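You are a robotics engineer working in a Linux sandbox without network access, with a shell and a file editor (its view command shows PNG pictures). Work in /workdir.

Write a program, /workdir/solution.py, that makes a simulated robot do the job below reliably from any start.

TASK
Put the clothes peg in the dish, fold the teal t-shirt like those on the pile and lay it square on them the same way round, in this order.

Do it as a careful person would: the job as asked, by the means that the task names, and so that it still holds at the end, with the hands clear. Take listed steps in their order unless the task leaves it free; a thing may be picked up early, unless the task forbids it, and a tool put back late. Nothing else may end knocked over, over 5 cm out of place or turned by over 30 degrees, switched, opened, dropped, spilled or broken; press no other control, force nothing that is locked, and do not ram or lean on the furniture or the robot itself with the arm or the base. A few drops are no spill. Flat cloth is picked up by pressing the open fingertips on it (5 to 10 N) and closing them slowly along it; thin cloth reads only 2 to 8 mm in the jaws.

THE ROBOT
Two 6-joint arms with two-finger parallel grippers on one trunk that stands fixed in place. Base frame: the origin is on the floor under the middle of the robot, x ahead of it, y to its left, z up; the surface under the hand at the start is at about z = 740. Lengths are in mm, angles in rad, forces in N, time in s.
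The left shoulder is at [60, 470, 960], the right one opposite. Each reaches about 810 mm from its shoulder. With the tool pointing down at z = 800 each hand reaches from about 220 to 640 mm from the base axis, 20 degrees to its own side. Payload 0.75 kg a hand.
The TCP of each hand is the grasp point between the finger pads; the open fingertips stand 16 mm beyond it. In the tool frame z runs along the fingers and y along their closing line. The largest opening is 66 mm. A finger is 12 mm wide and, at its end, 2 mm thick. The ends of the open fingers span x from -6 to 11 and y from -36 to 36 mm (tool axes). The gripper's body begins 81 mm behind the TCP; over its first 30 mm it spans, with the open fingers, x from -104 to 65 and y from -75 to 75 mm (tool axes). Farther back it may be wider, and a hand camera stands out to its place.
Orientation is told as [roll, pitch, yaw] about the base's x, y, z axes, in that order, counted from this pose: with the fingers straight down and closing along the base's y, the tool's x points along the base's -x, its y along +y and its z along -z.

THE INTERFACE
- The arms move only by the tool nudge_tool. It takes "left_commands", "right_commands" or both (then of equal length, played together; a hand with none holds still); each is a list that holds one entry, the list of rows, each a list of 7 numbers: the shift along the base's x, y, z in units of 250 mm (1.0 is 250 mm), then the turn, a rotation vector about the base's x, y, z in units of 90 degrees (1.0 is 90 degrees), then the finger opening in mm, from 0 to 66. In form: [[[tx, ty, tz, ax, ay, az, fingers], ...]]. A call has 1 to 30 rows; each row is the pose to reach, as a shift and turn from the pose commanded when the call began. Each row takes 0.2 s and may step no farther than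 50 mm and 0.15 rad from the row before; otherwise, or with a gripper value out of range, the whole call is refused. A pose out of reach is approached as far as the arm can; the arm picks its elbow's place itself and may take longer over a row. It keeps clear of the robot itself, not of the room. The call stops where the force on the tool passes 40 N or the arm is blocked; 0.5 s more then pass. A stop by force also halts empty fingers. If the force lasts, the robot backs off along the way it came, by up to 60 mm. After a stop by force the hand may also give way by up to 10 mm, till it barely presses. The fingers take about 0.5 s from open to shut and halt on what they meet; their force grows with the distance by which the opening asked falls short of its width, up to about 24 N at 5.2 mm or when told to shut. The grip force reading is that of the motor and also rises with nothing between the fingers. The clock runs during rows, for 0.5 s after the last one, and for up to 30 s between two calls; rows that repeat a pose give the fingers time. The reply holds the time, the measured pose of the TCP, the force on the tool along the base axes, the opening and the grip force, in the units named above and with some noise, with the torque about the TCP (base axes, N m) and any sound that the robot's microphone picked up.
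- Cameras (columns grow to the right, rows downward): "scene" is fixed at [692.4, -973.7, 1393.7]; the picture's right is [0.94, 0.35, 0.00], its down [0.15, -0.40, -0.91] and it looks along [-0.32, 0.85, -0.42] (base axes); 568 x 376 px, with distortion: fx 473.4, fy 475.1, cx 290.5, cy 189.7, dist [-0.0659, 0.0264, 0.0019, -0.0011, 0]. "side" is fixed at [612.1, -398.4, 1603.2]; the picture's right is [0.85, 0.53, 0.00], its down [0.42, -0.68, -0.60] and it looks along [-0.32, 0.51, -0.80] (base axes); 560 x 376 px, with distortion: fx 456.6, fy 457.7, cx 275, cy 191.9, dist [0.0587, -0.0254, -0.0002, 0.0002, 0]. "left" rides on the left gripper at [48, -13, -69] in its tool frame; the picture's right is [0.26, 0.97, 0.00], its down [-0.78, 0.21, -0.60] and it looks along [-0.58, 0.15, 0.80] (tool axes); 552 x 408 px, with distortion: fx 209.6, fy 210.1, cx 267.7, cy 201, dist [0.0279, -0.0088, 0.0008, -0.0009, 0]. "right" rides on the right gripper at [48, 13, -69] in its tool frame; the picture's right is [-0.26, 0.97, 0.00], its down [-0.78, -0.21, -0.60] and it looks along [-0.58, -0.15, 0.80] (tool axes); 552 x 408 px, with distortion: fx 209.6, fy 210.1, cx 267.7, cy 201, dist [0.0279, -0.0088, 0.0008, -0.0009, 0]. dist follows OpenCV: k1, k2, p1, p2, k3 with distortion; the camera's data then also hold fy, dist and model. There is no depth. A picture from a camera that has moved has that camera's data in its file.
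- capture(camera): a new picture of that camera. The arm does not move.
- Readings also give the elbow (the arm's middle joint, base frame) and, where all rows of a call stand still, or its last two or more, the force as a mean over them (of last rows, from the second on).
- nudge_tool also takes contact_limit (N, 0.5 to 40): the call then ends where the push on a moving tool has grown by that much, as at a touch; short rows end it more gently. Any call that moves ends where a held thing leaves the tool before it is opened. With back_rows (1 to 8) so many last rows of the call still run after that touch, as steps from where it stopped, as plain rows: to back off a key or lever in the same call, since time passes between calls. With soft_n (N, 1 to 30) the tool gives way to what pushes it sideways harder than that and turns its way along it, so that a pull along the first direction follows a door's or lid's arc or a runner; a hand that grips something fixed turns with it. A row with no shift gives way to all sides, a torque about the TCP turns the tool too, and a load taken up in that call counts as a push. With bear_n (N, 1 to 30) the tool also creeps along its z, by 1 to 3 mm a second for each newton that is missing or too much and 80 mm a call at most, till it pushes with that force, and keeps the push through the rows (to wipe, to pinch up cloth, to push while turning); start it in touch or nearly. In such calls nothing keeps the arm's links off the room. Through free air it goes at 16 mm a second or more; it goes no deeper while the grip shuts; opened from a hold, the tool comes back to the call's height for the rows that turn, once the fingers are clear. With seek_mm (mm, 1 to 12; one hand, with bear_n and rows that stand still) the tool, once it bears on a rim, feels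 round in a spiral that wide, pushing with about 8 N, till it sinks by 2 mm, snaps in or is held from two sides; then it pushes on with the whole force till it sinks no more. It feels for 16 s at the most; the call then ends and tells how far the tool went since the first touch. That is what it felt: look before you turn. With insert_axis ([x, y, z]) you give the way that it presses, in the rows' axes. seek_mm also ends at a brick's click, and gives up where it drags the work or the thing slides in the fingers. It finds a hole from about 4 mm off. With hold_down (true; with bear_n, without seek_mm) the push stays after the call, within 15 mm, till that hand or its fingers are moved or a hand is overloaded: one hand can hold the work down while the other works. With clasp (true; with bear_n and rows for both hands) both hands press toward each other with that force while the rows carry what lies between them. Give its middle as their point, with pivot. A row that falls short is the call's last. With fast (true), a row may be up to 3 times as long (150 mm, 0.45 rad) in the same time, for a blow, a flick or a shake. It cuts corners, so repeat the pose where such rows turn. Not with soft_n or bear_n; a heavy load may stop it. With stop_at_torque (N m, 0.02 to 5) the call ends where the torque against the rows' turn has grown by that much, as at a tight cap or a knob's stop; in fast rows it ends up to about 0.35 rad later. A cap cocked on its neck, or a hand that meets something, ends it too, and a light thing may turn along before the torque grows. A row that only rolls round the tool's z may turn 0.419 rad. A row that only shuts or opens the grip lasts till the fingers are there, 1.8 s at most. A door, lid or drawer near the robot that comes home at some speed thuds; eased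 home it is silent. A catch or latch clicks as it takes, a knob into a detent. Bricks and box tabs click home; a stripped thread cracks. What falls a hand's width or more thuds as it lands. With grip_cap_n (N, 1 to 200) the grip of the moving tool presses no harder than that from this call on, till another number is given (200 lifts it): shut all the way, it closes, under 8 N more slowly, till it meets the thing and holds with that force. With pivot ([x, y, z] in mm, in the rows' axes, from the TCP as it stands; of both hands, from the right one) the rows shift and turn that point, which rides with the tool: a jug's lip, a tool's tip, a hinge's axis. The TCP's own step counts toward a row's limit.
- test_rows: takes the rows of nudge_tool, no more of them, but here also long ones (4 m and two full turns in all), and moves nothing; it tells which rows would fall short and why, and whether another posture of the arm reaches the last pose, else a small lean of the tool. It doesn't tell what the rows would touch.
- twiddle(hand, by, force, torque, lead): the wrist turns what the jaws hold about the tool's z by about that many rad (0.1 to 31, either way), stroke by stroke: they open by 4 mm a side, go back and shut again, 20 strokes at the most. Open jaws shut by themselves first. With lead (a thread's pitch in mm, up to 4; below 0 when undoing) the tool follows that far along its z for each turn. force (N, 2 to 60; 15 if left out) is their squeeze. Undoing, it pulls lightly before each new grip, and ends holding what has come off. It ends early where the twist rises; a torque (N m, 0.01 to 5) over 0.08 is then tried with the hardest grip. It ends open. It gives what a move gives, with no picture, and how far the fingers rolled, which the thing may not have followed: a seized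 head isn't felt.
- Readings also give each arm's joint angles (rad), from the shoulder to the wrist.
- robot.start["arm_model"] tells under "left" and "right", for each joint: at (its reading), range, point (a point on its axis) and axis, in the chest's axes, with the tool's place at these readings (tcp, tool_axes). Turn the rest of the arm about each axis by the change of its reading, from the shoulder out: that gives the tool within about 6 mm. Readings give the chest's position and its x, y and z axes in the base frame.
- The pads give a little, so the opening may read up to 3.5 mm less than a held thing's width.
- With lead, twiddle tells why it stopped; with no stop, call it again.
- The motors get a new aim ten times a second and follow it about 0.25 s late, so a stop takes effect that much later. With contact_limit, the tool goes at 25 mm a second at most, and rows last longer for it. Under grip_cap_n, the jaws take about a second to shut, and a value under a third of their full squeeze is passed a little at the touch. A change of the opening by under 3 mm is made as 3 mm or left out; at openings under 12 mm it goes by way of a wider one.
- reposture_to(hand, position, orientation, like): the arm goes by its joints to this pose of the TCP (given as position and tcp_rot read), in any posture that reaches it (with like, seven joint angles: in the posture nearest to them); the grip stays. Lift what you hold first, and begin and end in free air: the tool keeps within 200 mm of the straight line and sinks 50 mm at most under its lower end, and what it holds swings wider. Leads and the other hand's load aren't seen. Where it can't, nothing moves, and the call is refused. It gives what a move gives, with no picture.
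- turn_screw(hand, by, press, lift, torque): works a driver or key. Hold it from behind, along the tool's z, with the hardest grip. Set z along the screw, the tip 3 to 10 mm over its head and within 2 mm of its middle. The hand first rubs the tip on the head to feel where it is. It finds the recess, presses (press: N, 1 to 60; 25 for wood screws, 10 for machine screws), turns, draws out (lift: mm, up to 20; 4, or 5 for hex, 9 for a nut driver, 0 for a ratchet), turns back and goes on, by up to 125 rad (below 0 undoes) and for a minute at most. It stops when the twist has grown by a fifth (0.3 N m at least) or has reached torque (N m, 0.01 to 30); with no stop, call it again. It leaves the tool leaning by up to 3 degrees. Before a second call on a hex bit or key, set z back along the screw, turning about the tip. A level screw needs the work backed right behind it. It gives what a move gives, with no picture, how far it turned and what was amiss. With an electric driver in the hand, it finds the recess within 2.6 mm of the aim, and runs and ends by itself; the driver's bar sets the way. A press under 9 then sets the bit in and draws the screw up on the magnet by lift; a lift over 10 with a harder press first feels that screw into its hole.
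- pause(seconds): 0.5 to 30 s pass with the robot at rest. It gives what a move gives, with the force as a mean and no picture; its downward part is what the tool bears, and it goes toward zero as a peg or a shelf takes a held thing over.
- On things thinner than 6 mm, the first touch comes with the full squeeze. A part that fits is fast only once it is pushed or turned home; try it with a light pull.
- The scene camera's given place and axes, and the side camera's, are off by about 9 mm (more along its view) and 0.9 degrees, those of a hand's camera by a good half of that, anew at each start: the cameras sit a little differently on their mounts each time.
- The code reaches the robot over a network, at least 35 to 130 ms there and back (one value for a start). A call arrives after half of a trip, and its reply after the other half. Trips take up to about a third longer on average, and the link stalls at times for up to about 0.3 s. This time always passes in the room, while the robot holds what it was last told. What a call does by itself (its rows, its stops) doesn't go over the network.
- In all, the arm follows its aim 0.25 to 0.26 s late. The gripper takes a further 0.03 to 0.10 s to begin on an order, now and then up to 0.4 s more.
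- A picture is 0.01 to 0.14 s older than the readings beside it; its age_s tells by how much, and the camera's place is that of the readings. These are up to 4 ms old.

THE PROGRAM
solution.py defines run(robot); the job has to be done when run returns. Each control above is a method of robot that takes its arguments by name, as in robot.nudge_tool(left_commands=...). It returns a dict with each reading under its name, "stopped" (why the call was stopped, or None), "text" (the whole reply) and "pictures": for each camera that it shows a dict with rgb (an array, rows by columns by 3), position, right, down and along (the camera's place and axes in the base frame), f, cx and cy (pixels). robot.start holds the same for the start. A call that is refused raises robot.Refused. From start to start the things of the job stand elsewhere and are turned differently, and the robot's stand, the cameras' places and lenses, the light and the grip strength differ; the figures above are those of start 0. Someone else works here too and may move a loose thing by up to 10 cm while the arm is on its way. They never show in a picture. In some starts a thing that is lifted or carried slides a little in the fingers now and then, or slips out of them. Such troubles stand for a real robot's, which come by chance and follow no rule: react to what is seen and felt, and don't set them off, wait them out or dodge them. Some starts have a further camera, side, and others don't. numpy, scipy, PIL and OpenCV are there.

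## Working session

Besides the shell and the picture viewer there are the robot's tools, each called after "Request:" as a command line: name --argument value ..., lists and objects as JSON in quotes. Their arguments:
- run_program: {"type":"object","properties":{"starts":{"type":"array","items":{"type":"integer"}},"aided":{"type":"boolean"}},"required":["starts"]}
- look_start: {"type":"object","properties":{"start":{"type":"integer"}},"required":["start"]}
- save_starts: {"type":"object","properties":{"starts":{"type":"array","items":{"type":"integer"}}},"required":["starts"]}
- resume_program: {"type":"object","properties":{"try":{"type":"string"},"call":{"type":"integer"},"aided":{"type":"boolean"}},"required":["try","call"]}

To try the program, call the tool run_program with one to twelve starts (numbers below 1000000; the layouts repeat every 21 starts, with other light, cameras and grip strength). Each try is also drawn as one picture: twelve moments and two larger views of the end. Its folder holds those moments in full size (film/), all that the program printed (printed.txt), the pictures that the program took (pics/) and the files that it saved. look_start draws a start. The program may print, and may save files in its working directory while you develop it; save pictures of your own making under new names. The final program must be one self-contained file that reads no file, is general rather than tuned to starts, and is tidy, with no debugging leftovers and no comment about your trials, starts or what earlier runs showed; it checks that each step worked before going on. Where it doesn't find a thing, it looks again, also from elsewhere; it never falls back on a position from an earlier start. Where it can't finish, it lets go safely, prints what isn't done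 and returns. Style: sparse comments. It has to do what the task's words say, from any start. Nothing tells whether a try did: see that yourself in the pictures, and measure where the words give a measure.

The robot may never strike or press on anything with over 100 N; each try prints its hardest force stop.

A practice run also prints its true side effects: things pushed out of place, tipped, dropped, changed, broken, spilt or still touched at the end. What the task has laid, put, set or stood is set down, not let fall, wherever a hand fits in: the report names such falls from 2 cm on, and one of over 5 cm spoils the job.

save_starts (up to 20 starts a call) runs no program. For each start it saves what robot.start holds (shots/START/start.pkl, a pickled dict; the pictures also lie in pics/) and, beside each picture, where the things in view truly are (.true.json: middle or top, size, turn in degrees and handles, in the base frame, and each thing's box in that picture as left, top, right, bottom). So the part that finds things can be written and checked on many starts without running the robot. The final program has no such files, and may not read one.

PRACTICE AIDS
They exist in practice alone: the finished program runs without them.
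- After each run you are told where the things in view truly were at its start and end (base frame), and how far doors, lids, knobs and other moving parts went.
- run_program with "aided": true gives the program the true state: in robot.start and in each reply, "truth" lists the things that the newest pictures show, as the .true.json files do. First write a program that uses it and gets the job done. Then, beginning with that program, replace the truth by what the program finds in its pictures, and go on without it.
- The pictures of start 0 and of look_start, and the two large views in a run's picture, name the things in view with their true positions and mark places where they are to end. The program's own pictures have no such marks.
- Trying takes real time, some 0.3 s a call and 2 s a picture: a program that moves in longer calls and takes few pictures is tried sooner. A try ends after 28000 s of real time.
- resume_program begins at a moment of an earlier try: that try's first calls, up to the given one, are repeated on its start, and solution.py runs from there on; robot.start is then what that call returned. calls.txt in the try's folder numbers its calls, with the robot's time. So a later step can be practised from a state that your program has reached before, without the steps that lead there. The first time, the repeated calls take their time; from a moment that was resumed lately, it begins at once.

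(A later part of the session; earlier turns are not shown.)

```bash
cd /workdir; python3 -c "
import pickle,json,glob
for i in range(20):
    s=pickle.load(open(f'shots/{i}/start.pkl','rb'))
    print(i,list(s['pictures']),s['left_position'],s['right_position'],s['pictures']['scene']['position'], s.get('chest position'))
    seen={}
    for f in glob.glob(f'shots/{i}/pics/*.true.json'):
        d=json.load(open(f))
        if isinstance(d,dict): d=d.get('things',d)
        for t in d:
            t=dict(t); t.pop('box',None); t.pop('box_px',None)
            seen[json.dumps(t)]=1
    for k in seen: print('   ',k)
" | head -150
```

```text
0 ['scene', 'right', 'left', 'side'] [386.2, 310.1, 991.6] [344.3, -72.0, 1004.4] [ 692.4 -973.7 1393.7] [-0.2, -0.1, 959.8]
    {"name": "clothes peg", "centre": [393.0, -178.0, 748.0], "size": [100.0, 14.0, 16.0], "yaw": 162.0, "tilt": 0, "foot_top_z": [740.0, 756.0]}
    {"name": "class dish", "top": [545.0, 460.0, 745.0], "size": [142.0, 62.0], "yaw": -90.0}
    {"name": "teal t-shirt", "centre": [468.0, 90.0, 742.0], "corners": [[237.0, -76.0, 742.0], [583.0, -162.0, 743.0], [583.0, 342.0, 743.0], [237.0, 257.0, 742.0]], "top_z": 748.0, "own_corners": [[237.0, 257.0, 742.0], [237.0, -76.0, 742.0], [583.0, -162.0, 743.0], [583.0, 342.0, 743.0]], "lies_open": 1.0, "neck": [671.0, 90.0, 742.0]}
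    {"name": "folded teal t-shirt", "centre": [361.0, 442.0, 771.0], "size": [189.0, 229.0, 21.0], "yaw": -84.0, "tilt": 0, "foot_top_z": [761.0, 782.0]}
    {"name": "folded teal t-shirt", "centre": [361.0, 448.0, 750.0], "size": [189.0, 229.0, 21.0], "yaw": -87.0, "tilt": 0, "foot_top_z": [738.0, 762.0]}
    {"name": "dish", "centre": [545.0, 460.0, 755.0], "size": [150.0, 70.0, 30.0], "yaw": -90.0, "tilt": 0, "foot_top_z": [740.0, 770.0]}
    {"name": "napkin", "centre": [440.0, -330.0, 755.0], "corners": [[435.0, -487.0, 741.0], [516.0, -452.0, 741.0], [433.0, -225.0, 741.0], [373.0, -246.0, 741.0]], "top_z": 789.0, "own_corners": [[436.0, -238.0, 741.0], [396.0, -324.0, 741.0], [435.0, -487.0, 741.0], [569.0, -301.0, 741.0]], "lies_open": 0.31}
    {"name": "flavour card", "centre": [255.0, -410.0, 773.0], "size": [88.0, 9.0, 67.0], "yaw": -90.0, "tilt": 0, "foot_top_z": [740.0, 807.0]}
1 ['scene', 'right', 'left', 'side'] [375.3, 281.1, 1030.5] [349.9, -28.1, 984.0] [-115.  -579.6 1268.8] [-0.1, -0.0, 960.0]
    {"name": "clothes peg", "centre": [304.0, -147.0, 748.0], "size": [100.0, 14.0, 16.0], "yaw": 124.0, "tilt": 0, "foot_top_z": [740.0, 756.0]}
    {"name": "class dish", "top": [495.0, 460.0, 745.0], "size": [142.0, 62.0], "yaw": -90.0}
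    {"name": "teal t-shirt", "centre": [418.0, 90.0, 742.0], "corners": [[187.0, -77.0, 742.0], [533.0, -163.0, 743.0], [533.0, 342.0, 743.0], [187.0, 256.0, 742.0]], "top_z": 748.0, "own_corners": [[187.0, 256.0, 742.0], [187.0, -77.0, 742.0], [533.0, -163.0, 743.0], [533.0, 342.0, 743.0]], "lies_open": 1.0, "neck": [621.0, 90.0, 742.0]}
    {"name": "folded teal t-shirt", "centre": [309.0, 442.0, 771.0], "size": [189.0, 229.0, 21.0], "yaw": -86.0, "tilt": 0, "foot_top_z": [761.0, 782.0]}
    {"name": "folded teal t-shirt", "centre": [310.0, 447.0, 750.0], "size": [189.0, 229.0, 21.0], "yaw": -89.0, "tilt": 0, "foot_top_z": [738.0, 762.0]}
    {"name": "dish", "centre": [495.0, 460.0, 755.0], "size": [150.0, 70.0, 30.0], "yaw": -90.0, "tilt": 0, "foot_top_z": [740.0, 770.0]}
    {"name": "napkin", "centre": [390.0, -330.0, 755.0], "corners": [[384.0, -487.0, 741.0], [466.0, -452.0, 741.0], [383.0, -226.0, 741.0], [323.0, -246.0, 741.0]], "top_z": 789.0, "own_corners": [[386.0, -238.0, 741.0], [346.0, -324.0, 741.0], [384.0, -487.0, 741.0], [519.0, -301.0, 741.0]], "lies_open": 0.31}
2 ['scene', 'right', 'left', 'side'] [377.1, 374.2, 1010.9] [350.7, -2.5, 962.4] [ 707.4 -697.4 1187.2] [0.1, 0.1, 960.1]
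    {"name": "clothes peg", "centre": [289.0, -187.0, 748.0], "size": [100.0, 14.0, 16.0], "yaw": 62.0, "tilt": 0, "foot_top_z": [740.0, 756.0]}
    {"name": "class dish", "top": [545.0, 560.0, 745.0], "size": [142.0, 62.0], "yaw": -90.0}
    {"name": "teal t-shirt", "centre": [468.0, 190.0, 742.0], "corners": [[237.0, 24.0, 742.0], [583.0, -62.0, 743.0], [583.0, 442.0, 743.0], [237.0, 357.0, 742.0]], "top_z": 748.0, "own_corners": [[237.0, 357.0, 742.0], [237.0, 24.0, 742.0], [583.0, -62.0, 743.0], [583.0, 442.0, 743.0]], "lies_open": 1.0, "neck": [671.0, 190.0, 742.0]}
    {"name": "folded teal t-shirt", "centre": [354.0, 548.0, 771.0], "size": [189.0, 229.0, 21.0], "yaw": -87.0, "tilt": 0, "foot_top_z": [761.0, 782.0]}
    {"name": "folded teal t-shirt", "centre": [354.0, 553.0, 750.0], "size": [189.0, 229.0, 21.0], "yaw": -89.0, "tilt": 0, "foot_top_z": [738.0, 762.0]}
    {"name": "napkin", "centre": [440.0, -230.0, 755.0], "corners": [[435.0, -387.0, 741.0], [516.0, -352.0, 741.0], [433.0, -125.0, 741.0], [373.0, -146.0, 741.0]], "top_z": 789.0, "own_corners": [[436.0, -138.0, 741.0], [396.0, -224.0, 741.0], [435.0, -387.0, 741.0], [569.0, -201.0, 741.0]], "lies_open": 0.31}
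    {"name": "dish", "centre": [545.0, 560.0, 755.0], "size": [150.0, 70.0, 30.0], "yaw": -90.0, "tilt": 0, "foot_top_z": [740.0, 770.0]}
    {"name": "flavour card", "centre": [255.0, -310.0, 773.0], "size": [88.0, 9.0, 67.0], "yaw": -90.0, "tilt": 0, "foot_top_z": [740.0, 807.0]}
3 ['scene', 'right', 'left', 'side'] [388.1, 353.3, 1043.8] [285.7, 17.6, 941.9] [ 505.9 -691.5 1199. ] [0.0, 0.1, 960.2]
    {"name": "clothes peg", "centre": [244.0, -123.0, 748.0], "size": [100.0, 14.0, 16.0], "yaw": 8.0, "tilt": 0, "foot_top_z": [740.0, 756.0]}
    {"name": "class dish", "top": [495.0, 510.0, 745.0], "size": [142.0, 62.0], "yaw": -90.0}
    {"name": "teal t-shirt", "centre": [418.0, 140.0, 742.0], "corners": [[187.0, -26.0, 742.0], [533.0, -112.0, 743.0], [533.0, 392.0, 743.0], [187.0, 307.0, 742.0]], "top_z": 748.0, "own_corners": [[187.0, 307.0, 742.0], [187.0, -26.0, 742.0], [533.0, -112.0, 743.0], [533.0, 392.0, 743.0]], "lies_open": 1.0, "neck": [621.0, 140.0, 742.0]}
    {"name": "folded teal t-shirt", "centre": [309.0, 528.0, 771.0], "size": [189.0, 229.0, 21.0], "yaw": -93.0, "tilt": 0, "foot_top_z": [761.0, 782.0]}
    {"name": "dish", "centre": [495.0, 510.0, 755.0], "size": [150.0, 70.0, 30.0], "yaw": -90.0, "tilt": 0, "foot_top_z": [740.0, 770.0]}
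    {"name": "folded teal t-shirt", "centre": [307.0, 528.0, 750.0], "size": [189.0, 229.0, 21.0], "yaw": -96.0, "tilt": 0, "foot_top_z": [738.0, 762.0]}
    {"name": "napkin", "centre": [390.0, -280.0, 755.0], "corners": [[385.0, -437.0, 741.0], [466.0, -402.0, 741.0], [383.0, -175.0, 741.0], [323.0, -196.0, 741.0]], "top_z": 789.0, "own_corners": [[386.0, -188.0, 741.0], [346.0, -274.0, 741.0], [385.0, -437.0, 741.0], [519.0, -251.0, 741.0]], "lies_open": 0.31}
    {"name": "flavour card", "centre": [205.0, -360.0, 773.0], "size": [88.0, 9.0, 67.0], "yaw": -90.0, "tilt": 0, "foot_top_z": [740.0, 807.0]}
4 ['scene', 'right', 'left', 'side'] [344.9, 237.0, 996.3] [286.3, -33.1, 1056.9] [ 386.4 -717.4 1054.7] [-0.0, -0.2, 960.0]
    {"name": "clothes peg", "centre": [334.0, -112.0, 748.0], "size": [100.0, 14.0, 16.0], "yaw": 7.0, "tilt": 0, "foot_top_z": [740.0, 756.0]}
    {"name": "class dish", "top": [545.0, 460.0, 745.0], "size": [142.0, 62.0], "yaw": -90.0}
    {"name": "teal t-shirt", "centre": [468.0, 90.0, 742.0], "corners": [[237.0, -77.0, 742.0], [583.0, -163.0, 743.0], [583.0, 342.0, 743.0], [237.0, 256.0, 742.0]], "top_z": 748.0, "own_corners": [[237.0, 256.0, 742.0], [237.0, -77.0, 742.0], [583.0, -163.0, 743.0], [583.0, 342.0, 743.0]], "lies_open": 1.0, "neck": [671.0, 90.0, 742.0]}
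    {"name": "folded teal t-shirt", "centre": [363.0, 433.0, 771.0], "size": [189.0, 229.0, 21.0], "yaw": -86.0, "tilt": 0, "foot_top_z": [761.0, 782.0]}
    {"name": "folded teal t-shirt", "centre": [364.0, 439.0, 750.0], "size": [189.0, 229.0, 21.0], "yaw": -88.0, "tilt": 0, "foot_top_z": [738.0, 762.0]}
    {"name": "dish", "centre": [545.0, 460.0, 755.0], "size": [150.0, 70.0, 30.0], "yaw": -90.0, "tilt": 0, "foot_top_z": [740.0, 770.0]}
5 ['scene', 'right', 'left', 'side'] [448.9, 386.7, 1058.3] [286.7, -27.8, 1066.0] [ 560.3 -689.7 1192. ] [-0.1, -0.0, 960.0]
    {"name": "clothes peg", "centre": [334.0, -154.0, 748.0], "size": [100.0, 14.0, 16.0], "yaw": 2.0, "tilt": 0, "foot_top_z": [740.0, 756.0]}
    {"name": "class dish", "top": [545.0, 460.0, 745.0], "size": [142.0, 62.0], "yaw": -90.0}
    {"name": "teal t-shirt", "centre": [468.0, 90.0, 742.0], "corners": [[237.0, -77.0, 742.0], [583.0, -163.0, 743.0], [583.0, 342.0, 743.0], [237.0, 256.0, 742.0]], "top_z": 748.0, "own_corners": [[237.0, 256.0, 742.0], [237.0, -77.0, 742.0], [583.0, -163.0, 743.0], [583.0, 342.0, 743.0]], "lies_open": 1.0, "neck": [671.0, 90.0, 742.0]}
    {"name": "folded teal t-shirt", "centre": [357.0, 435.0, 771.0], "size": [189.0, 229.0, 21.0], "yaw": -91.0, "tilt": 0, "foot_top_z": [761.0, 782.0]}
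    {"name": "folded teal t-shirt", "centre": [355.0, 437.0, 750.0], "size": [189.0, 229.0, 21.0], "yaw": -94.0, "tilt": 0, "foot_top_z": [738.0, 762.0]}
    {"name": "dish", "centre": [545.0, 460.0, 755.0], "size": [150.0, 70.0, 30.0], "yaw": -90.0, "tilt": 0, "foot_top_z": [740.0, 770.0]}
6 ['scene', 'right', 'left', 'side'] [409.1, 322.9, 1062.8] [344.9, -69.7, 1011.5] [ 192.2 -765.8 1105.3] [0.0, -0.1, 960.0]
    {"name": "clothes peg", "centre": [315.0, -189.0, 748.0], "size": [100.0, 14.0, 16.0], "yaw": -23.0, "tilt": 0, "foot_top_z": [740.0, 756.0]}
    {"name": "class dish", "top": [545.0, 460.0, 745.0], "size": [142.0, 62.0], "yaw": -90.0}
    {"name": "teal t-shirt", "centre": [468.0, 90.0, 742.0], "corners": [[237.0, -77.0, 742.0], [583.0, -163.0, 743.0], [583.0, 342.0, 743.0], [237.0, 256.0, 742.0]], "top_z": 748.0, "own_corners": [[237.0, 256.0, 742.0], [237.0, -77.0, 742.0], [583.0, -163.0, 743.0], [583.0, 342.0, 743.0]], "lies_open": 1.0, "neck": [671.0, 90.0, 742.0]}
    {"name": "folded teal t-shirt", "centre": [360.0, 428.0, 771.0], "size": [189.0, 229.0, 21.0], "yaw": -90.0, "tilt": 0, "foot_top_z": [761.0, 782.0]}
    {"name": "folded teal t-shirt", "centre": [359.0, 430.0, 750.0], "size": [189.0, 229.0, 21.0], "yaw": -93.0, "tilt": 0, "foot_top_z": [738.0, 762.0]}
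    {"name": "dish", "centre": [545.0, 460.0, 755.0], "size": [150.0, 70.0, 30.0], "yaw": -90.0, "tilt": 0, "foot_top_z": [740.0, 770.0]}
    {"name": "napkin", "centre": [440.0, -330.0, 755.0], "corners": [[434.0, -487.0, 741.0], [516.0, -452.0, 741.0], [433.0, -226.0, 741.0], [373.0, -246.0, 741.0]], "top_z": 789.0, "own_corners": [[436.0, -238.0, 741.0], [396.0, -324.0, 741.0], [434.0, -487.0, 741.0], [569.0, -301.0, 741.0]], "lies_open": 0.31}
    {"name": "flavour card", "centre": [255.0, -410.0, 773.0], "size": [88.0, 9.0, 67.0], "yaw": -90.0, "tilt": 0, "foot_top_z": [740.0, 807.0]}
7 ['scene', 'right', 'left', 'side'] [372.4, 243.2, 1012.5] [341.5, -83.1, 978.3] [ 339.4 -693.4 1269.4] [-0.2, 0.1, 960.0]
    {"name": "clothes peg", "centre": [335.0, -157.0, 748.0], "size": [100.0, 14.0, 16.0], "yaw": 113.0, "tilt": 0, "foot_top_z": [740.0, 756.0]}
    {"name": "class dish", "top": [545.0, 460.0, 745.0], "size": [142.0, 62.0], "yaw": -90.0}
    {"name": "teal t-shirt", "centre": [468.0, 90.0, 742.0], "corners": [[237.0, -76.0, 742.0], [583.0, -162.0, 743.0], [583.0, 342.0, 743.0], [237.0, 257.0, 742.0]], "top_z": 748.0, "own_corners": [[237.0, 257.0, 742.0], [237.0, -76.0, 742.0], [583.0, -162.0, 743.0], [583.0, 342.0, 743.0]], "lies_open": 1.0, "neck": [671.0, 90.0, 742.0]}
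    {"name": "folded teal t-shirt", "centre": [365.0, 445.0, 771.0], "size": [189.0, 229.0, 21.0], "yaw": -86.0, "tilt": 0, "foot_top_z": [761.0, 782.0]}
    {"name": "folded teal t-shirt", "centre": [366.0, 450.0, 750.0], "size": [189.0, 229.0, 21.0], "yaw": -89.0, "tilt": 0, "foot_top_z": [738.0, 762.0]}
    {"name": "napkin", "centre": [440.0, -330.0, 755.0], "corners": [[435.0, -487.0, 741.0], [516.0, -452.0, 741.0], [433.0, -225.0, 741.0], [373.0, -246.0, 741.0]], "top_z": 789.0, "own_corners": [[436.0, -238.0, 741.0], [396.0, -324.0, 741.0], [435.0, -487.0, 741.0], [569.0, -301.0, 741.0]], "lies_open": 0.31}
    {"name": "dish", "centre": [545.0, 460.0, 755.0], "size": [150.0, 70.0, 30.0], "yaw": -90.0, "tilt": 0, "foot_top_z": [740.0, 770.0]}
    {"name": "flavour card", "centre": [255.0, -410.0, 773.0], "size": [88.0, 9.0, 67.0], "yaw": -90.0, "tilt": 0, "foot_top_z": [740.0, 807.0]}
8 ['scene', 'right', 'left', 'side'] [347.6, 231.9, 1059.3] [348.4, -47.5, 1002.0] [ 440.  -754.2 1064.6] [0.1, -0.0, 959.9]
    {"name": "clothes peg", "centre": [282.0, -152.0, 748.0], "size": [100.0, 14.0, 16.0], "yaw": 2.0, "tilt": 0, "foot_top_z": [740.0, 756.0]}
    {"name": "class dish", "top": [545.0, 460.0, 745.0], "size": [142.0, 62.0], "yaw": -90.0}
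    {"name": "teal t-shirt", "centre": [468.0, 90.0, 742.0], "corners": [[237.0, -77.0, 742.0], [583.0, -163.0, 743.0], [583.0, 342.0, 743.0], [237.0, 256.0, 742.0]], "top_z": 748.0, "own_corners": [[237.0, 256.0, 742.0], [237.0, -77.0, 742.0], [583.0, -163.0, 743.0], [583.0, 342.0, 743.0]], "lies_open": 1.0, "neck": [671.0, 90.0, 742.0]}
    {"name": "folded teal t-shirt", "centre": [357.0, 453.0, 771.0], "size": [189.0, 229.0, 21.0], "yaw": -93.0, "tilt": 0, "foot_top_z": [761.0, 782.0]}
    {"name": "napkin", "centre": [440.0, -330.0, 755.0], "corners": [[434.0, -487.0, 741.0], [516.0, -452.0, 741.0], [433.0, -226.0, 741.0], [373.0, -246.0, 741.0]], "top_z": 789.0, "own_corners": [[436.0, -238.0, 741.0], [396.0, -324.0, 741.0], [434.0, -487.0, 741.0], [569.0, -301.0, 741.0]], "lies_open": 0.31}
    {"name": "folded teal t-shirt", "centre": [355.0, 453.0, 750.0], "size": [189.0, 229.0, 21.0], "yaw": -96.0, "tilt": 0, "foot_top_z": [738.0, 762.0]}
    {"name": "dish", "centre": [545.0, 460.0, 755.0], "size": [150.0, 70.0, 30.0], "yaw": -90.0, "tilt": 0, "foot_top_z": [740.0, 770.0]}
    {"name": "flavour card", "centre": [255.0, -410.0, 773.0], "size": [88.0, 9.0, 67.0], "yaw": -90.0, "tilt": 0, "foot_top_z": [740.0, 807.0]}
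9 ['scene', 'right', 'left', 'side'] [426.4, 377.3, 1019.3] [283.0, -55.2, 1069.7] [ 503.8 -702.  1280.2] [-0.1, -0.0, 960.1]
    {"name": "clothes peg", "centre": [328.0, -193.0, 748.0], "size": [100.0, 14.0, 16.0], "yaw": 7.0, "tilt": 0, "foot_top_z": [740.0, 756.0]}
    {"name": "class dish", "top": [545.0, 460.0, 745.0], "size": [142.0, 62.0], "yaw": -90.0}
    {"name": "teal t-shirt", "centre": [468.0, 90.0, 742.0], "corners": [[237.0, -76.0, 742.0], [583.0, -162.0, 743.0], [583.0, 342.0, 743.0], [237.0, 257.0, 742.0]], "top_z": 748.0, "own_corners": [[237.0, 257.0, 742.0], [237.0, -76.0, 742.0], [583.0, -162.0, 743.0], [583.0, 342.0, 743.0]], "lies_open": 1.0, "neck": [671.0, 90.0, 742.0]}
    {"name": "folded teal t-shirt", "centre": [350.0, 447.0, 771.0], "size": [189.0, 229.0, 21.0], "yaw": -88.0, "tilt": 0, "foot_top_z": [761.0, 782.0]}
    {"name": "folded teal t-shirt", "centre": [348.0, 451.0, 750.0], "size": [189.0, 229.0, 21.0], "yaw": -91.0, "tilt": 0, "foot_top_z": [738.0, 762.0]}
    {"name": "dish", "centre": [545.0, 460.0, 755.0], "size": [150.0, 70.0, 30.0], "yaw": -90.0, "tilt": 0, "foot_top_z": [740.0, 770.0]}
10 ['scene', 'right', 'left', 'side'] [422.9, 380.4, 968.6] [283.6, -49.2, 1050.7] [ 638.4 -725.1 1195.1] [0.2, -0.0, 960.1]
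    {"name": "clothes peg", "centre": [293.0, -223.0, 748.0], "size": [100.0, 14.0, 16.0], "yaw": -11.0, "tilt": 0, "foot_top_z": [740.0, 756.0]}
    {"name": "class dish", "top": [545.0, 460.0, 745.0], "size": [142.0, 62.0], "yaw": -90.0}
    {"name": "teal t-shirt", "centre": [468.0, 90.0, 742.0], "corners": [[237.0, -77.0, 742.0], [583.0, -163.0, 743.0], [583.0, 342.0, 743.0], [237.0, 256.0, 742.0]], "top_z": 748.0, "own_corners": [[237.0, 256.0, 742.0], [237.0, -77.0, 742.0], [583.0, -163.0, 743.0], [583.0, 342.0, 743.0]], "lies_open": 1.0, "neck": [671.0, 90.0, 742.0]}
    {"name": "folded teal t-shirt", "centre": [348.0, 486.0, 771.0], "size": [189.0, 229.0, 21.0], "yaw": -89.0, "tilt": 0, "foot_top_z": [761.0, 782.0]}
    {"name": "folded teal t-shirt", "centre": [346.0, 490.0, 750.0], "size": [189.0, 229.0, 21.0], "yaw": -91.0, "tilt": 0, "foot_top_z": [738.0, 762.0]}
    {"name": "dish", "centre": [545.0, 460.0, 755.0], "size": [150.0, 70.0, 30.0], "yaw": -90.0, "tilt": 0, "foot_top_z": [740.0, 770.0]}
    {"name": "napkin", "centre": [440.0, -330.0, 755.0], "corners": [[434.0, -487.0, 741.0], [516.0, -452.0, 741.0], [433.0, -226.0, 741.0], [373.0, -246.0, 741.0]], "top_z": 789.0, "own_corners": [[436.0, -238.0, 741.0], [396.0, -324.0, 741.0], [434.0, -487.0, 741.0], [569.0, -301.0, 741.0]], "lies_open": 0.31}
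11 ['scene', 'right', 'left', 'side'] [462.0, 355.0, 989.5] [347.1, -54.3, 984.3] [  167.1 -1103.9  1311.7] [-0.1, -0.0, 960.0]
    {"name": "clothes peg", "centre": [277.0, -212.0, 748.0], "size": [100.0, 14.0, 16.0], "yaw": -70.0, "tilt": 0, "foot_top_z": [740.0, 756.0]}
    {"name": "class dish", "top": [545.0, 460.0, 745.0], "size": [142.0, 62.0], "yaw": -90.0}
    {"name": "teal t-shirt", "centre": [468.0, 90.0, 742.0], "corners": [[237.0, -76.0, 742.0], [583.0, -162.0, 743.0], [583.0, 342.0, 743.0], [237.0, 257.0, 742.0]], "top_z": 748.0, "own_corners": [[237.0, 257.0, 742.0], [237.0, -76.0, 742.0], [583.0, -162.0, 743.0], [583.0, 342.0, 743.0]], "lies_open": 1.0, "neck": [671.0, 90.0, 742.0]}
    {"name": "folded teal t-shirt", "centre": [366.0, 454.0, 771.0], "size": [189.0, 229.0, 21.0], "yaw": -88.0, "tilt": 0, "foot_top_z": [761.0, 782.0]}
    {"name": "dish", "centre": [545.0, 460.0, 755.0], "size": [150.0, 70.0, 30.0], "yaw": -90.0, "tilt": 0, "foot_top_z": [740.0, 770.0]}
    {"name": "folded teal t-shirt", "centre": [365.0, 458.0, 750.0], "size": [189.0, 229.0, 21.0], "yaw": -91.0, "tilt": 0, "foot_top_z": [738.0, 762.0]}
    {"name": "napkin", "centre": [440.0, -330.0, 755.0], "corners": [[435.0, -487.0, 741.0], [516.0, -452.0, 741.0], [433.0, -225.0, 741.0], [373.0, -246.0, 741.0]], "top_z": 789.0, "own_corners": [[436.0, -238.0, 741.0], [396.0, -324.0, 741.0], [435.0, -487.0, 741.0], [569.0, -301.0, 741.0]], "lies_open": 0.31}
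    {"name": "flavour card", "centre": [255.0, -410.0, 773.0], "size": [88.0, 9.0, 67.0], "yaw": -90.0, "tilt": 0, "foot_top_z": [740.0, 807.0]}
12 ['scene', 'right', 'left', 'side'] [435.2, 345.7, 1030.9] [349.7, -30.7, 983.3] [ 552.1 -701.2 1061.2] [-0.0, -0.2, 959.9]
    {"name": "clothes peg", "centre": [272.0, -132.0, 748.0], "size": [100.0, 14.0, 16.0], "yaw": -128.0, "tilt": 0, "foot_top_z": [740.0, 756.0]}
    {"name": "class dish", "top": [495.0, 460.0, 745.0], "size": [142.0, 62.0], "yaw": -90.0}
    {"name": "teal t-shirt", "centre": [418.0, 90.0, 742.0], "corners": [[187.0, -77.0, 742.0], [533.0, -163.0, 743.0], [533.0, 342.0, 743.0], [187.0, 256.0, 742.0]], "top_z": 748.0, "own_corners": [[187.0, 256.0, 742.0], [187.0, -77.0, 742.0], [533.0, -163.0, 743.0], [533.0, 342.0, 743.0]], "lies_open": 1.0, "neck": [621.0, 90.0, 742.0]}
    {"name": "folded teal t-shirt", "centre": [309.0, 424.0, 771.0], "size": [189.0, 229.0, 21.0], "yaw": -89.0, "tilt": 0, "foot_top_z": [761.0, 782.0]}
    {"name": "dish", "centre": [495.0, 460.0, 755.0], "size": [150.0, 70.0, 30.0], "yaw": -90.0, "tilt": 0, "foot_top_z": [740.0, 770.0]}
    {"name": "folded teal t-shirt", "centre": [307.0, 428.0, 750.0], "size": [189.0, 229.0, 21.0], "yaw": -91.0, "tilt": 0, "foot_top_z": [738.0, 762.0]}
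    {"name": "napkin", "centre": [390.0, -330.0, 755.0], "corners": [[384.0, -487.0, 741.0], [466.0, -452.0, 741.0], [383.0, -226.0, 741.0], [323.0, -246.0, 741.0]], "top_z": 789.0, "own_corners": [[386.0, -238.0, 741.0], [346.0, -324.0, 741.0], [384.0, -487.0, 741.0], [519.0, -301.0, 741.0]], "lies_open": 0.31}
13 ['scene', 'right', 'left', 'side'] [360.1, 356.1, 1014.0] [283.6, -52.3, 1068.7] [ 325.4 -769.3 1065.6] [0.0, 0.0, 960.0]
    {"name": "clothes peg", "centre": [286.0, -173.0, 748.0], "size": [100.0, 14.0, 16.0], "yaw": -17.0, "tilt": 0, "foot_top_z": [740.0, 756.0]}
    {"name": "class dish", "top": [495.0, 460.0, 745.0], "size": [142.0, 62.0], "yaw": -90.0}
    {"name": "teal t-shirt", "centre": [418.0, 90.0, 742.0], "corners": [[187.0, -77.0, 742.0], [533.0, -163.0, 743.0], [533.0, 342.0, 743.0], [187.0, 256.0, 742.0]], "top_z": 748.0, "own_corners": [[187.0, 256.0, 742.0], [187.0, -77.0, 742.0], [533.0, -163.0, 743.0], [533.0, 342.0, 743.0]], "lies_open": 1.0, "neck": [621.0, 90.0, 742.0]}
    {"name": "folded teal t-shirt", "centre": [310.0, 418.0, 771.0], "size": [189.0, 229.0, 21.0], "yaw": -93.0, "tilt": 0, "foot_top_z": [761.0, 782.0]}
    {"name": "folded teal t-shirt", "centre": [309.0, 419.0, 750.0], "size": [189.0, 229.0, 21.0], "yaw": -96.0, "tilt": 0, "foot_top_z": [738.0, 762.0]}
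    {"name": "dish", "centre": [495.0, 460.0, 755.0], "size": [150.0, 70.0, 30.0], "yaw": -90.0, "tilt": 0, "foot_top_z": [740.0, 770.0]}
    {"name": "napkin", "centre": [390.0, -330.0, 755.0], "corners": [[384.0, -487.0, 741.0], [466.0, -452.0, 741.0], [383.0, -226.0, 741.0], [323.0, -246.0, 741.0]], "top_z": 789.0, "own_corners": [[386.0, -238.0, 741.0], [346.0, -324.0, 741.0], [384.0, -487.0, 741.0], [519.0, -301.0, 741.0]], "lies_open": 0.31}
14 ['scene', 'right', 'left', 'side'] [388.9, 316.1, 1018.5] [348.6, -43.6, 973.1] [ 122.6 -706.1 1085.2] [-0.0, 0.0, 960.0]
    {"name": "clothes peg", "centre": [283.0, -108.0, 748.0], "size": [100.0, 14.0, 16.0], "yaw": 17.0, "tilt": 0, "foot_top_z": [740.0, 756.0]}
    {"name": "class dish", "top": [545.0, 460.0, 745.0], "size": [142.0, 62.0], "yaw": -90.0}
    {"name": "teal t-shirt", "centre": [468.0, 90.0, 742.0], "corners": [[237.0, -76.0, 742.0], [583.0, -162.0, 743.0], [583.0, 342.0, 743.0], [237.0, 257.0, 742.0]], "top_z": 748.0, "own_corners": [[237.0, 257.0, 742.0], [237.0, -76.0, 742.0], [583.0, -162.0, 743.0], [583.0, 342.0, 743.0]], "lies_open": 1.0, "neck": [671.0, 90.0, 742.0]}
    {"name": "folded teal t-shirt", "centre": [354.0, 476.0, 771.0], "size": [189.0, 229.0, 21.0], "yaw": -91.0, "tilt": 0, "foot_top_z": [761.0, 782.0]}
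    {"name": "folded teal t-shirt", "centre": [352.0, 478.0, 750.0], "size": [189.0, 229.0, 21.0], "yaw": -94.0, "tilt": 0, "foot_top_z": [738.0, 762.0]}
    {"name": "dish", "centre": [545.0, 460.0, 755.0], "size": [150.0, 70.0, 30.0], "yaw": -90.0, "tilt": 0, "foot_top_z": [740.0, 770.0]}
    {"name": "napkin", "centre": [440.0, -330.0, 755.0], "corners": [[435.0, -487.0, 741.0], [516.0, -452.0, 741.0], [433.0, -225.0, 741.0], [373.0, -246.0, 741.0]], "top_z": 789.0, "own_corners": [[436.0, -238.0, 741.0], [396.0, -324.0, 741.0], [435.0, -487.0, 741.0], [569.0, -301.0, 741.0]], "lies_open": 0.31}
    {"name": "flavour card", "centre": [255.0, -410.0, 773.0], "size": [88.0, 9.0, 67.0], "yaw": -90.0, "tilt": 0, "foot_top_z": [740.0, 807.0]}
15 ['scene', 'right', 'left', 'side'] [295.1, 339.8, 1059.5] [286.6, 0.1, 986.0] [ 700.6 -703.2 1157.1] [0.0, -0.1, 960.1]
    {"name": "clothes peg", "centre": [277.0, -178.0, 748.0], "size": [100.0, 14.0, 16.0], "yaw": 3.0, "tilt": 0, "foot_top_z": [740.0, 756.0]}
    {"name": "class dish", "top": [545.0, 560.0, 745.0], "size": [142.0, 62.0], "yaw": -90.0}
    {"name": "teal t-shirt", "centre": [468.0, 190.0, 742.0], "corners": [[237.0, 24.0, 742.0], [583.0, -62.0, 743.0], [583.0, 442.0, 743.0], [237.0, 357.0, 742.0]], "top_z": 748.0, "own_corners": [[237.0, 357.0, 742.0], [237.0, 24.0, 742.0], [583.0, -62.0, 743.0], [583.0, 442.0, 743.0]], "lies_open": 1.0, "neck": [671.0, 190.0, 742.0]}
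    {"name": "napkin", "centre": [440.0, -230.0, 755.0], "corners": [[435.0, -387.0, 741.0], [516.0, -352.0, 741.0], [433.0, -125.0, 741.0], [373.0, -146.0, 741.0]], "top_z": 789.0, "own_corners": [[436.0, -138.0, 741.0], [396.0, -224.0, 741.0], [435.0, -387.0, 741.0], [569.0, -201.0, 741.0]], "lies_open": 0.31}
    {"name": "folded teal t-shirt", "centre": [354.0, 558.0, 771.0], "size": [189.0, 229.0, 21.0], "yaw": -89.0, "tilt": 0, "foot_top_z": [761.0, 782.0]}
    {"name": "folded teal t-shirt", "centre": [353.0, 561.0, 750.0], "size": [189.0, 229.0, 21.0], "yaw": -92.0, "tilt": 0, "foot_top_z": [738.0, 762.0]}
    {"name": "flavour card", "centre": [255.0, -310.0, 773.0], "size": [88.0, 9.0, 67.0], "yaw": -90.0, "tilt": 0, "foot_top_z": [740.0, 807.0]}
    {"name": "dish", "centre": [545.0, 560.0, 755.0], "size": [150.0, 70.0, 30.0], "yaw": -90.0, "tilt": 0, "foot_top_z": [740.0, 770.0]}
16 ['scene', 'right', 'left', 'side'] [426.5, 344.0, 995.3] [346.4, -61.7, 1019.6] [ 517.8 -680.9 1149. ] [-0.0, 0.1, 960.0]
    {"name": "clothes peg", "centre": [314.0, -108.0, 748.0], "size": [100.0, 14.0, 16.0], "yaw": 164.0, "tilt": 0, "foot_top_z": [740.0, 756.0]}
    {"name": "class dish", "top": [545.0, 460.0, 745.0], "size": [142.0, 62.0], "yaw": -90.0}
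    {"name": "teal t-shirt", "centre": [468.0, 90.0, 742.0], "corners": [[237.0, -77.0, 742.0], [583.0, -163.0, 743.0], [583.0, 342.0, 743.0], [237.0, 256.0, 742.0]], "top_z": 748.0, "own_corners": [[237.0, 256.0, 742.0], [237.0, -77.0, 742.0], [583.0, -163.0, 743.0], [583.0, 342.0, 743.0]], "lies_open": 1.0, "neck": [671.0, 90.0, 742.0]}
    {"name": "folded teal t-shirt", "centre": [351.0, 454.0, 771.0], "size": [189.0, 229.0, 21.0], "yaw": -91.0, "tilt": 0, "foot_top_z": [761.0, 782.0]}
    {"name": "folded teal t-shirt", "centre": [349.0, 456.0, 750.0], "size": [189.0, 229.0, 21.0], "yaw": -93.0, "tilt": 0, "foot_top_z": [738.0, 762.0]}
    {"name": "dish", "centre": [545.0, 460.0, 755.0], "size": [150.0, 70.0, 30.0], "yaw": -90.0, "tilt": 0, "foot_top_z": [740.0, 770.0]}
    {"name": "napkin", "centre": [440.0, -330.0, 755.0], "corners": [[434.0, -487.0, 741.0], [516.0, -452.0, 741.0], [433.0, -226.0, 741.0], [373.0, -246.0, 741.0]], "top_z": 789.0, "own_corners": [[436.0, -238.0, 741.0], [396.0, -324.0, 741.0], [434.0, -487.0, 741.0], [569.0, -301.0, 741.0]], "lies_open": 0.31}
    {"name": "flavour card", "centre": [255.0, -410.0, 773.0], "size": [88.0, 9.0, 67.0], "yaw": -90.0, "tilt": 0, "foot_top_z": [740.0, 807.0]}
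17 ['scene', 'right', 'left', 'side'] [394.7, 286.4, 971.8] [347.3, -58.6, 991.8] [ 219.9 -719.8 1087.5] [-0.1, 0.1, 960.0]
    {"name": "clothes peg", "centre": [385.0, -154.0, 748.0], "size": [100.0, 14.0, 16.0], "yaw": -93.0, "tilt": 0, "foot_top_z": [740.0, 756.0]}
    {"name": "class dish", "top": [545.0, 460.0, 745.0], "size": [142.0, 62.0], "yaw": -90.0}
    {"name": "teal t-shirt", "centre": [468.0, 90.0, 742.0], "corners": [[237.0, -76.0, 742.0], [583.0, -162.0, 743.0], [583.0, 342.0, 743.0], [237.0, 257.0, 742.0]], "top_z": 748.0, "own_corners": [[237.0, 257.0, 742.0], [237.0, -76.0, 742.0], [583.0, -162.0, 743.0], [583.0, 342.0, 743.0]], "lies_open": 1.0, "neck": [671.0, 90.0, 742.0]}
    {"name": "folded teal t-shirt", "centre": [351.0, 417.0, 771.0], "size": [189.0, 229.0, 21.0], "yaw": -89.0, "tilt": 0, "foot_top_z": [761.0, 782.0]}
    {"name": "folded teal t-shirt", "centre": [349.0, 420.0, 750.0], "size": [189.0, 229.0, 21.0], "yaw": -92.0, "tilt": 0, "foot_top_z": [738.0, 762.0]}
    {"name": "dish", "centre": [545.0, 460.0, 755.0], "size": [150.0, 70.0, 30.0], "yaw": -90.0, "tilt": 0, "foot_top_z": [740.0, 770.0]}
```

```bash
cd /workdir; mkdir -p v; cat > mont.py <<'E'
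import cv2,sys,numpy as np
def mont(files,out,cols,scale=1.0,labels=None):
    ims=[cv2.imread(f) if isinstance(f,str) else f for f in files]
    ims=[cv2.resize(i,None,fx=scale,fy=scale,interpolation=cv2.INTER_CUBIC if scale>1 else cv2.INTER_AREA) for i in ims]
    h=max(i.shape[0] for i in ims); w=max(i.shape[1] for i in ims)
    rows=(len(ims)+cols-1)//cols
    M=np.zeros((rows*h,cols*w,3),np.uint8)
    for k,i in enumerate(ims):
        if i.ndim==2: i=cv2.cvtColor(i,cv2.COLOR_GRAY2BGR)
        i=i.copy()
        l=labels[k] if labels else (files[k][-28:] if isinstance(files[k],str) else str(k))
        cv2.putText(i,str(l),(3,14),0,0.45,(0,255,255),1)
        M[k//cols*h:k//cols*h+i.shape[0],k%cols*w:k%cols*w+i.shape[1]]=i
    cv2.imwrite(out,M)
if __name__=='__main__':
    mont(sys.argv[4:],sys.argv[1],int(sys.argv[2]),float(sys.argv[3]))
E
python3 mont.py v/a.png 3 1 $(for i in 0 1 2 3 4 5 6 7 8 9 10 11; do echo shots/$i/pics/000_side.png; done)
python3 mont.py v/b.png 3 1 $(for i in 0 1 2 3 4 5 6 7 8 9 10 11; do echo shots/$i/pics/000_scene.png; done)
python3 mont.py v/c.png 3 1 $(for i in 0 1 2 3 4 5 6 7 8 9 10 11; do echo shots/$i/pics/000_left.png; done)
```

```text
(no output)
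```

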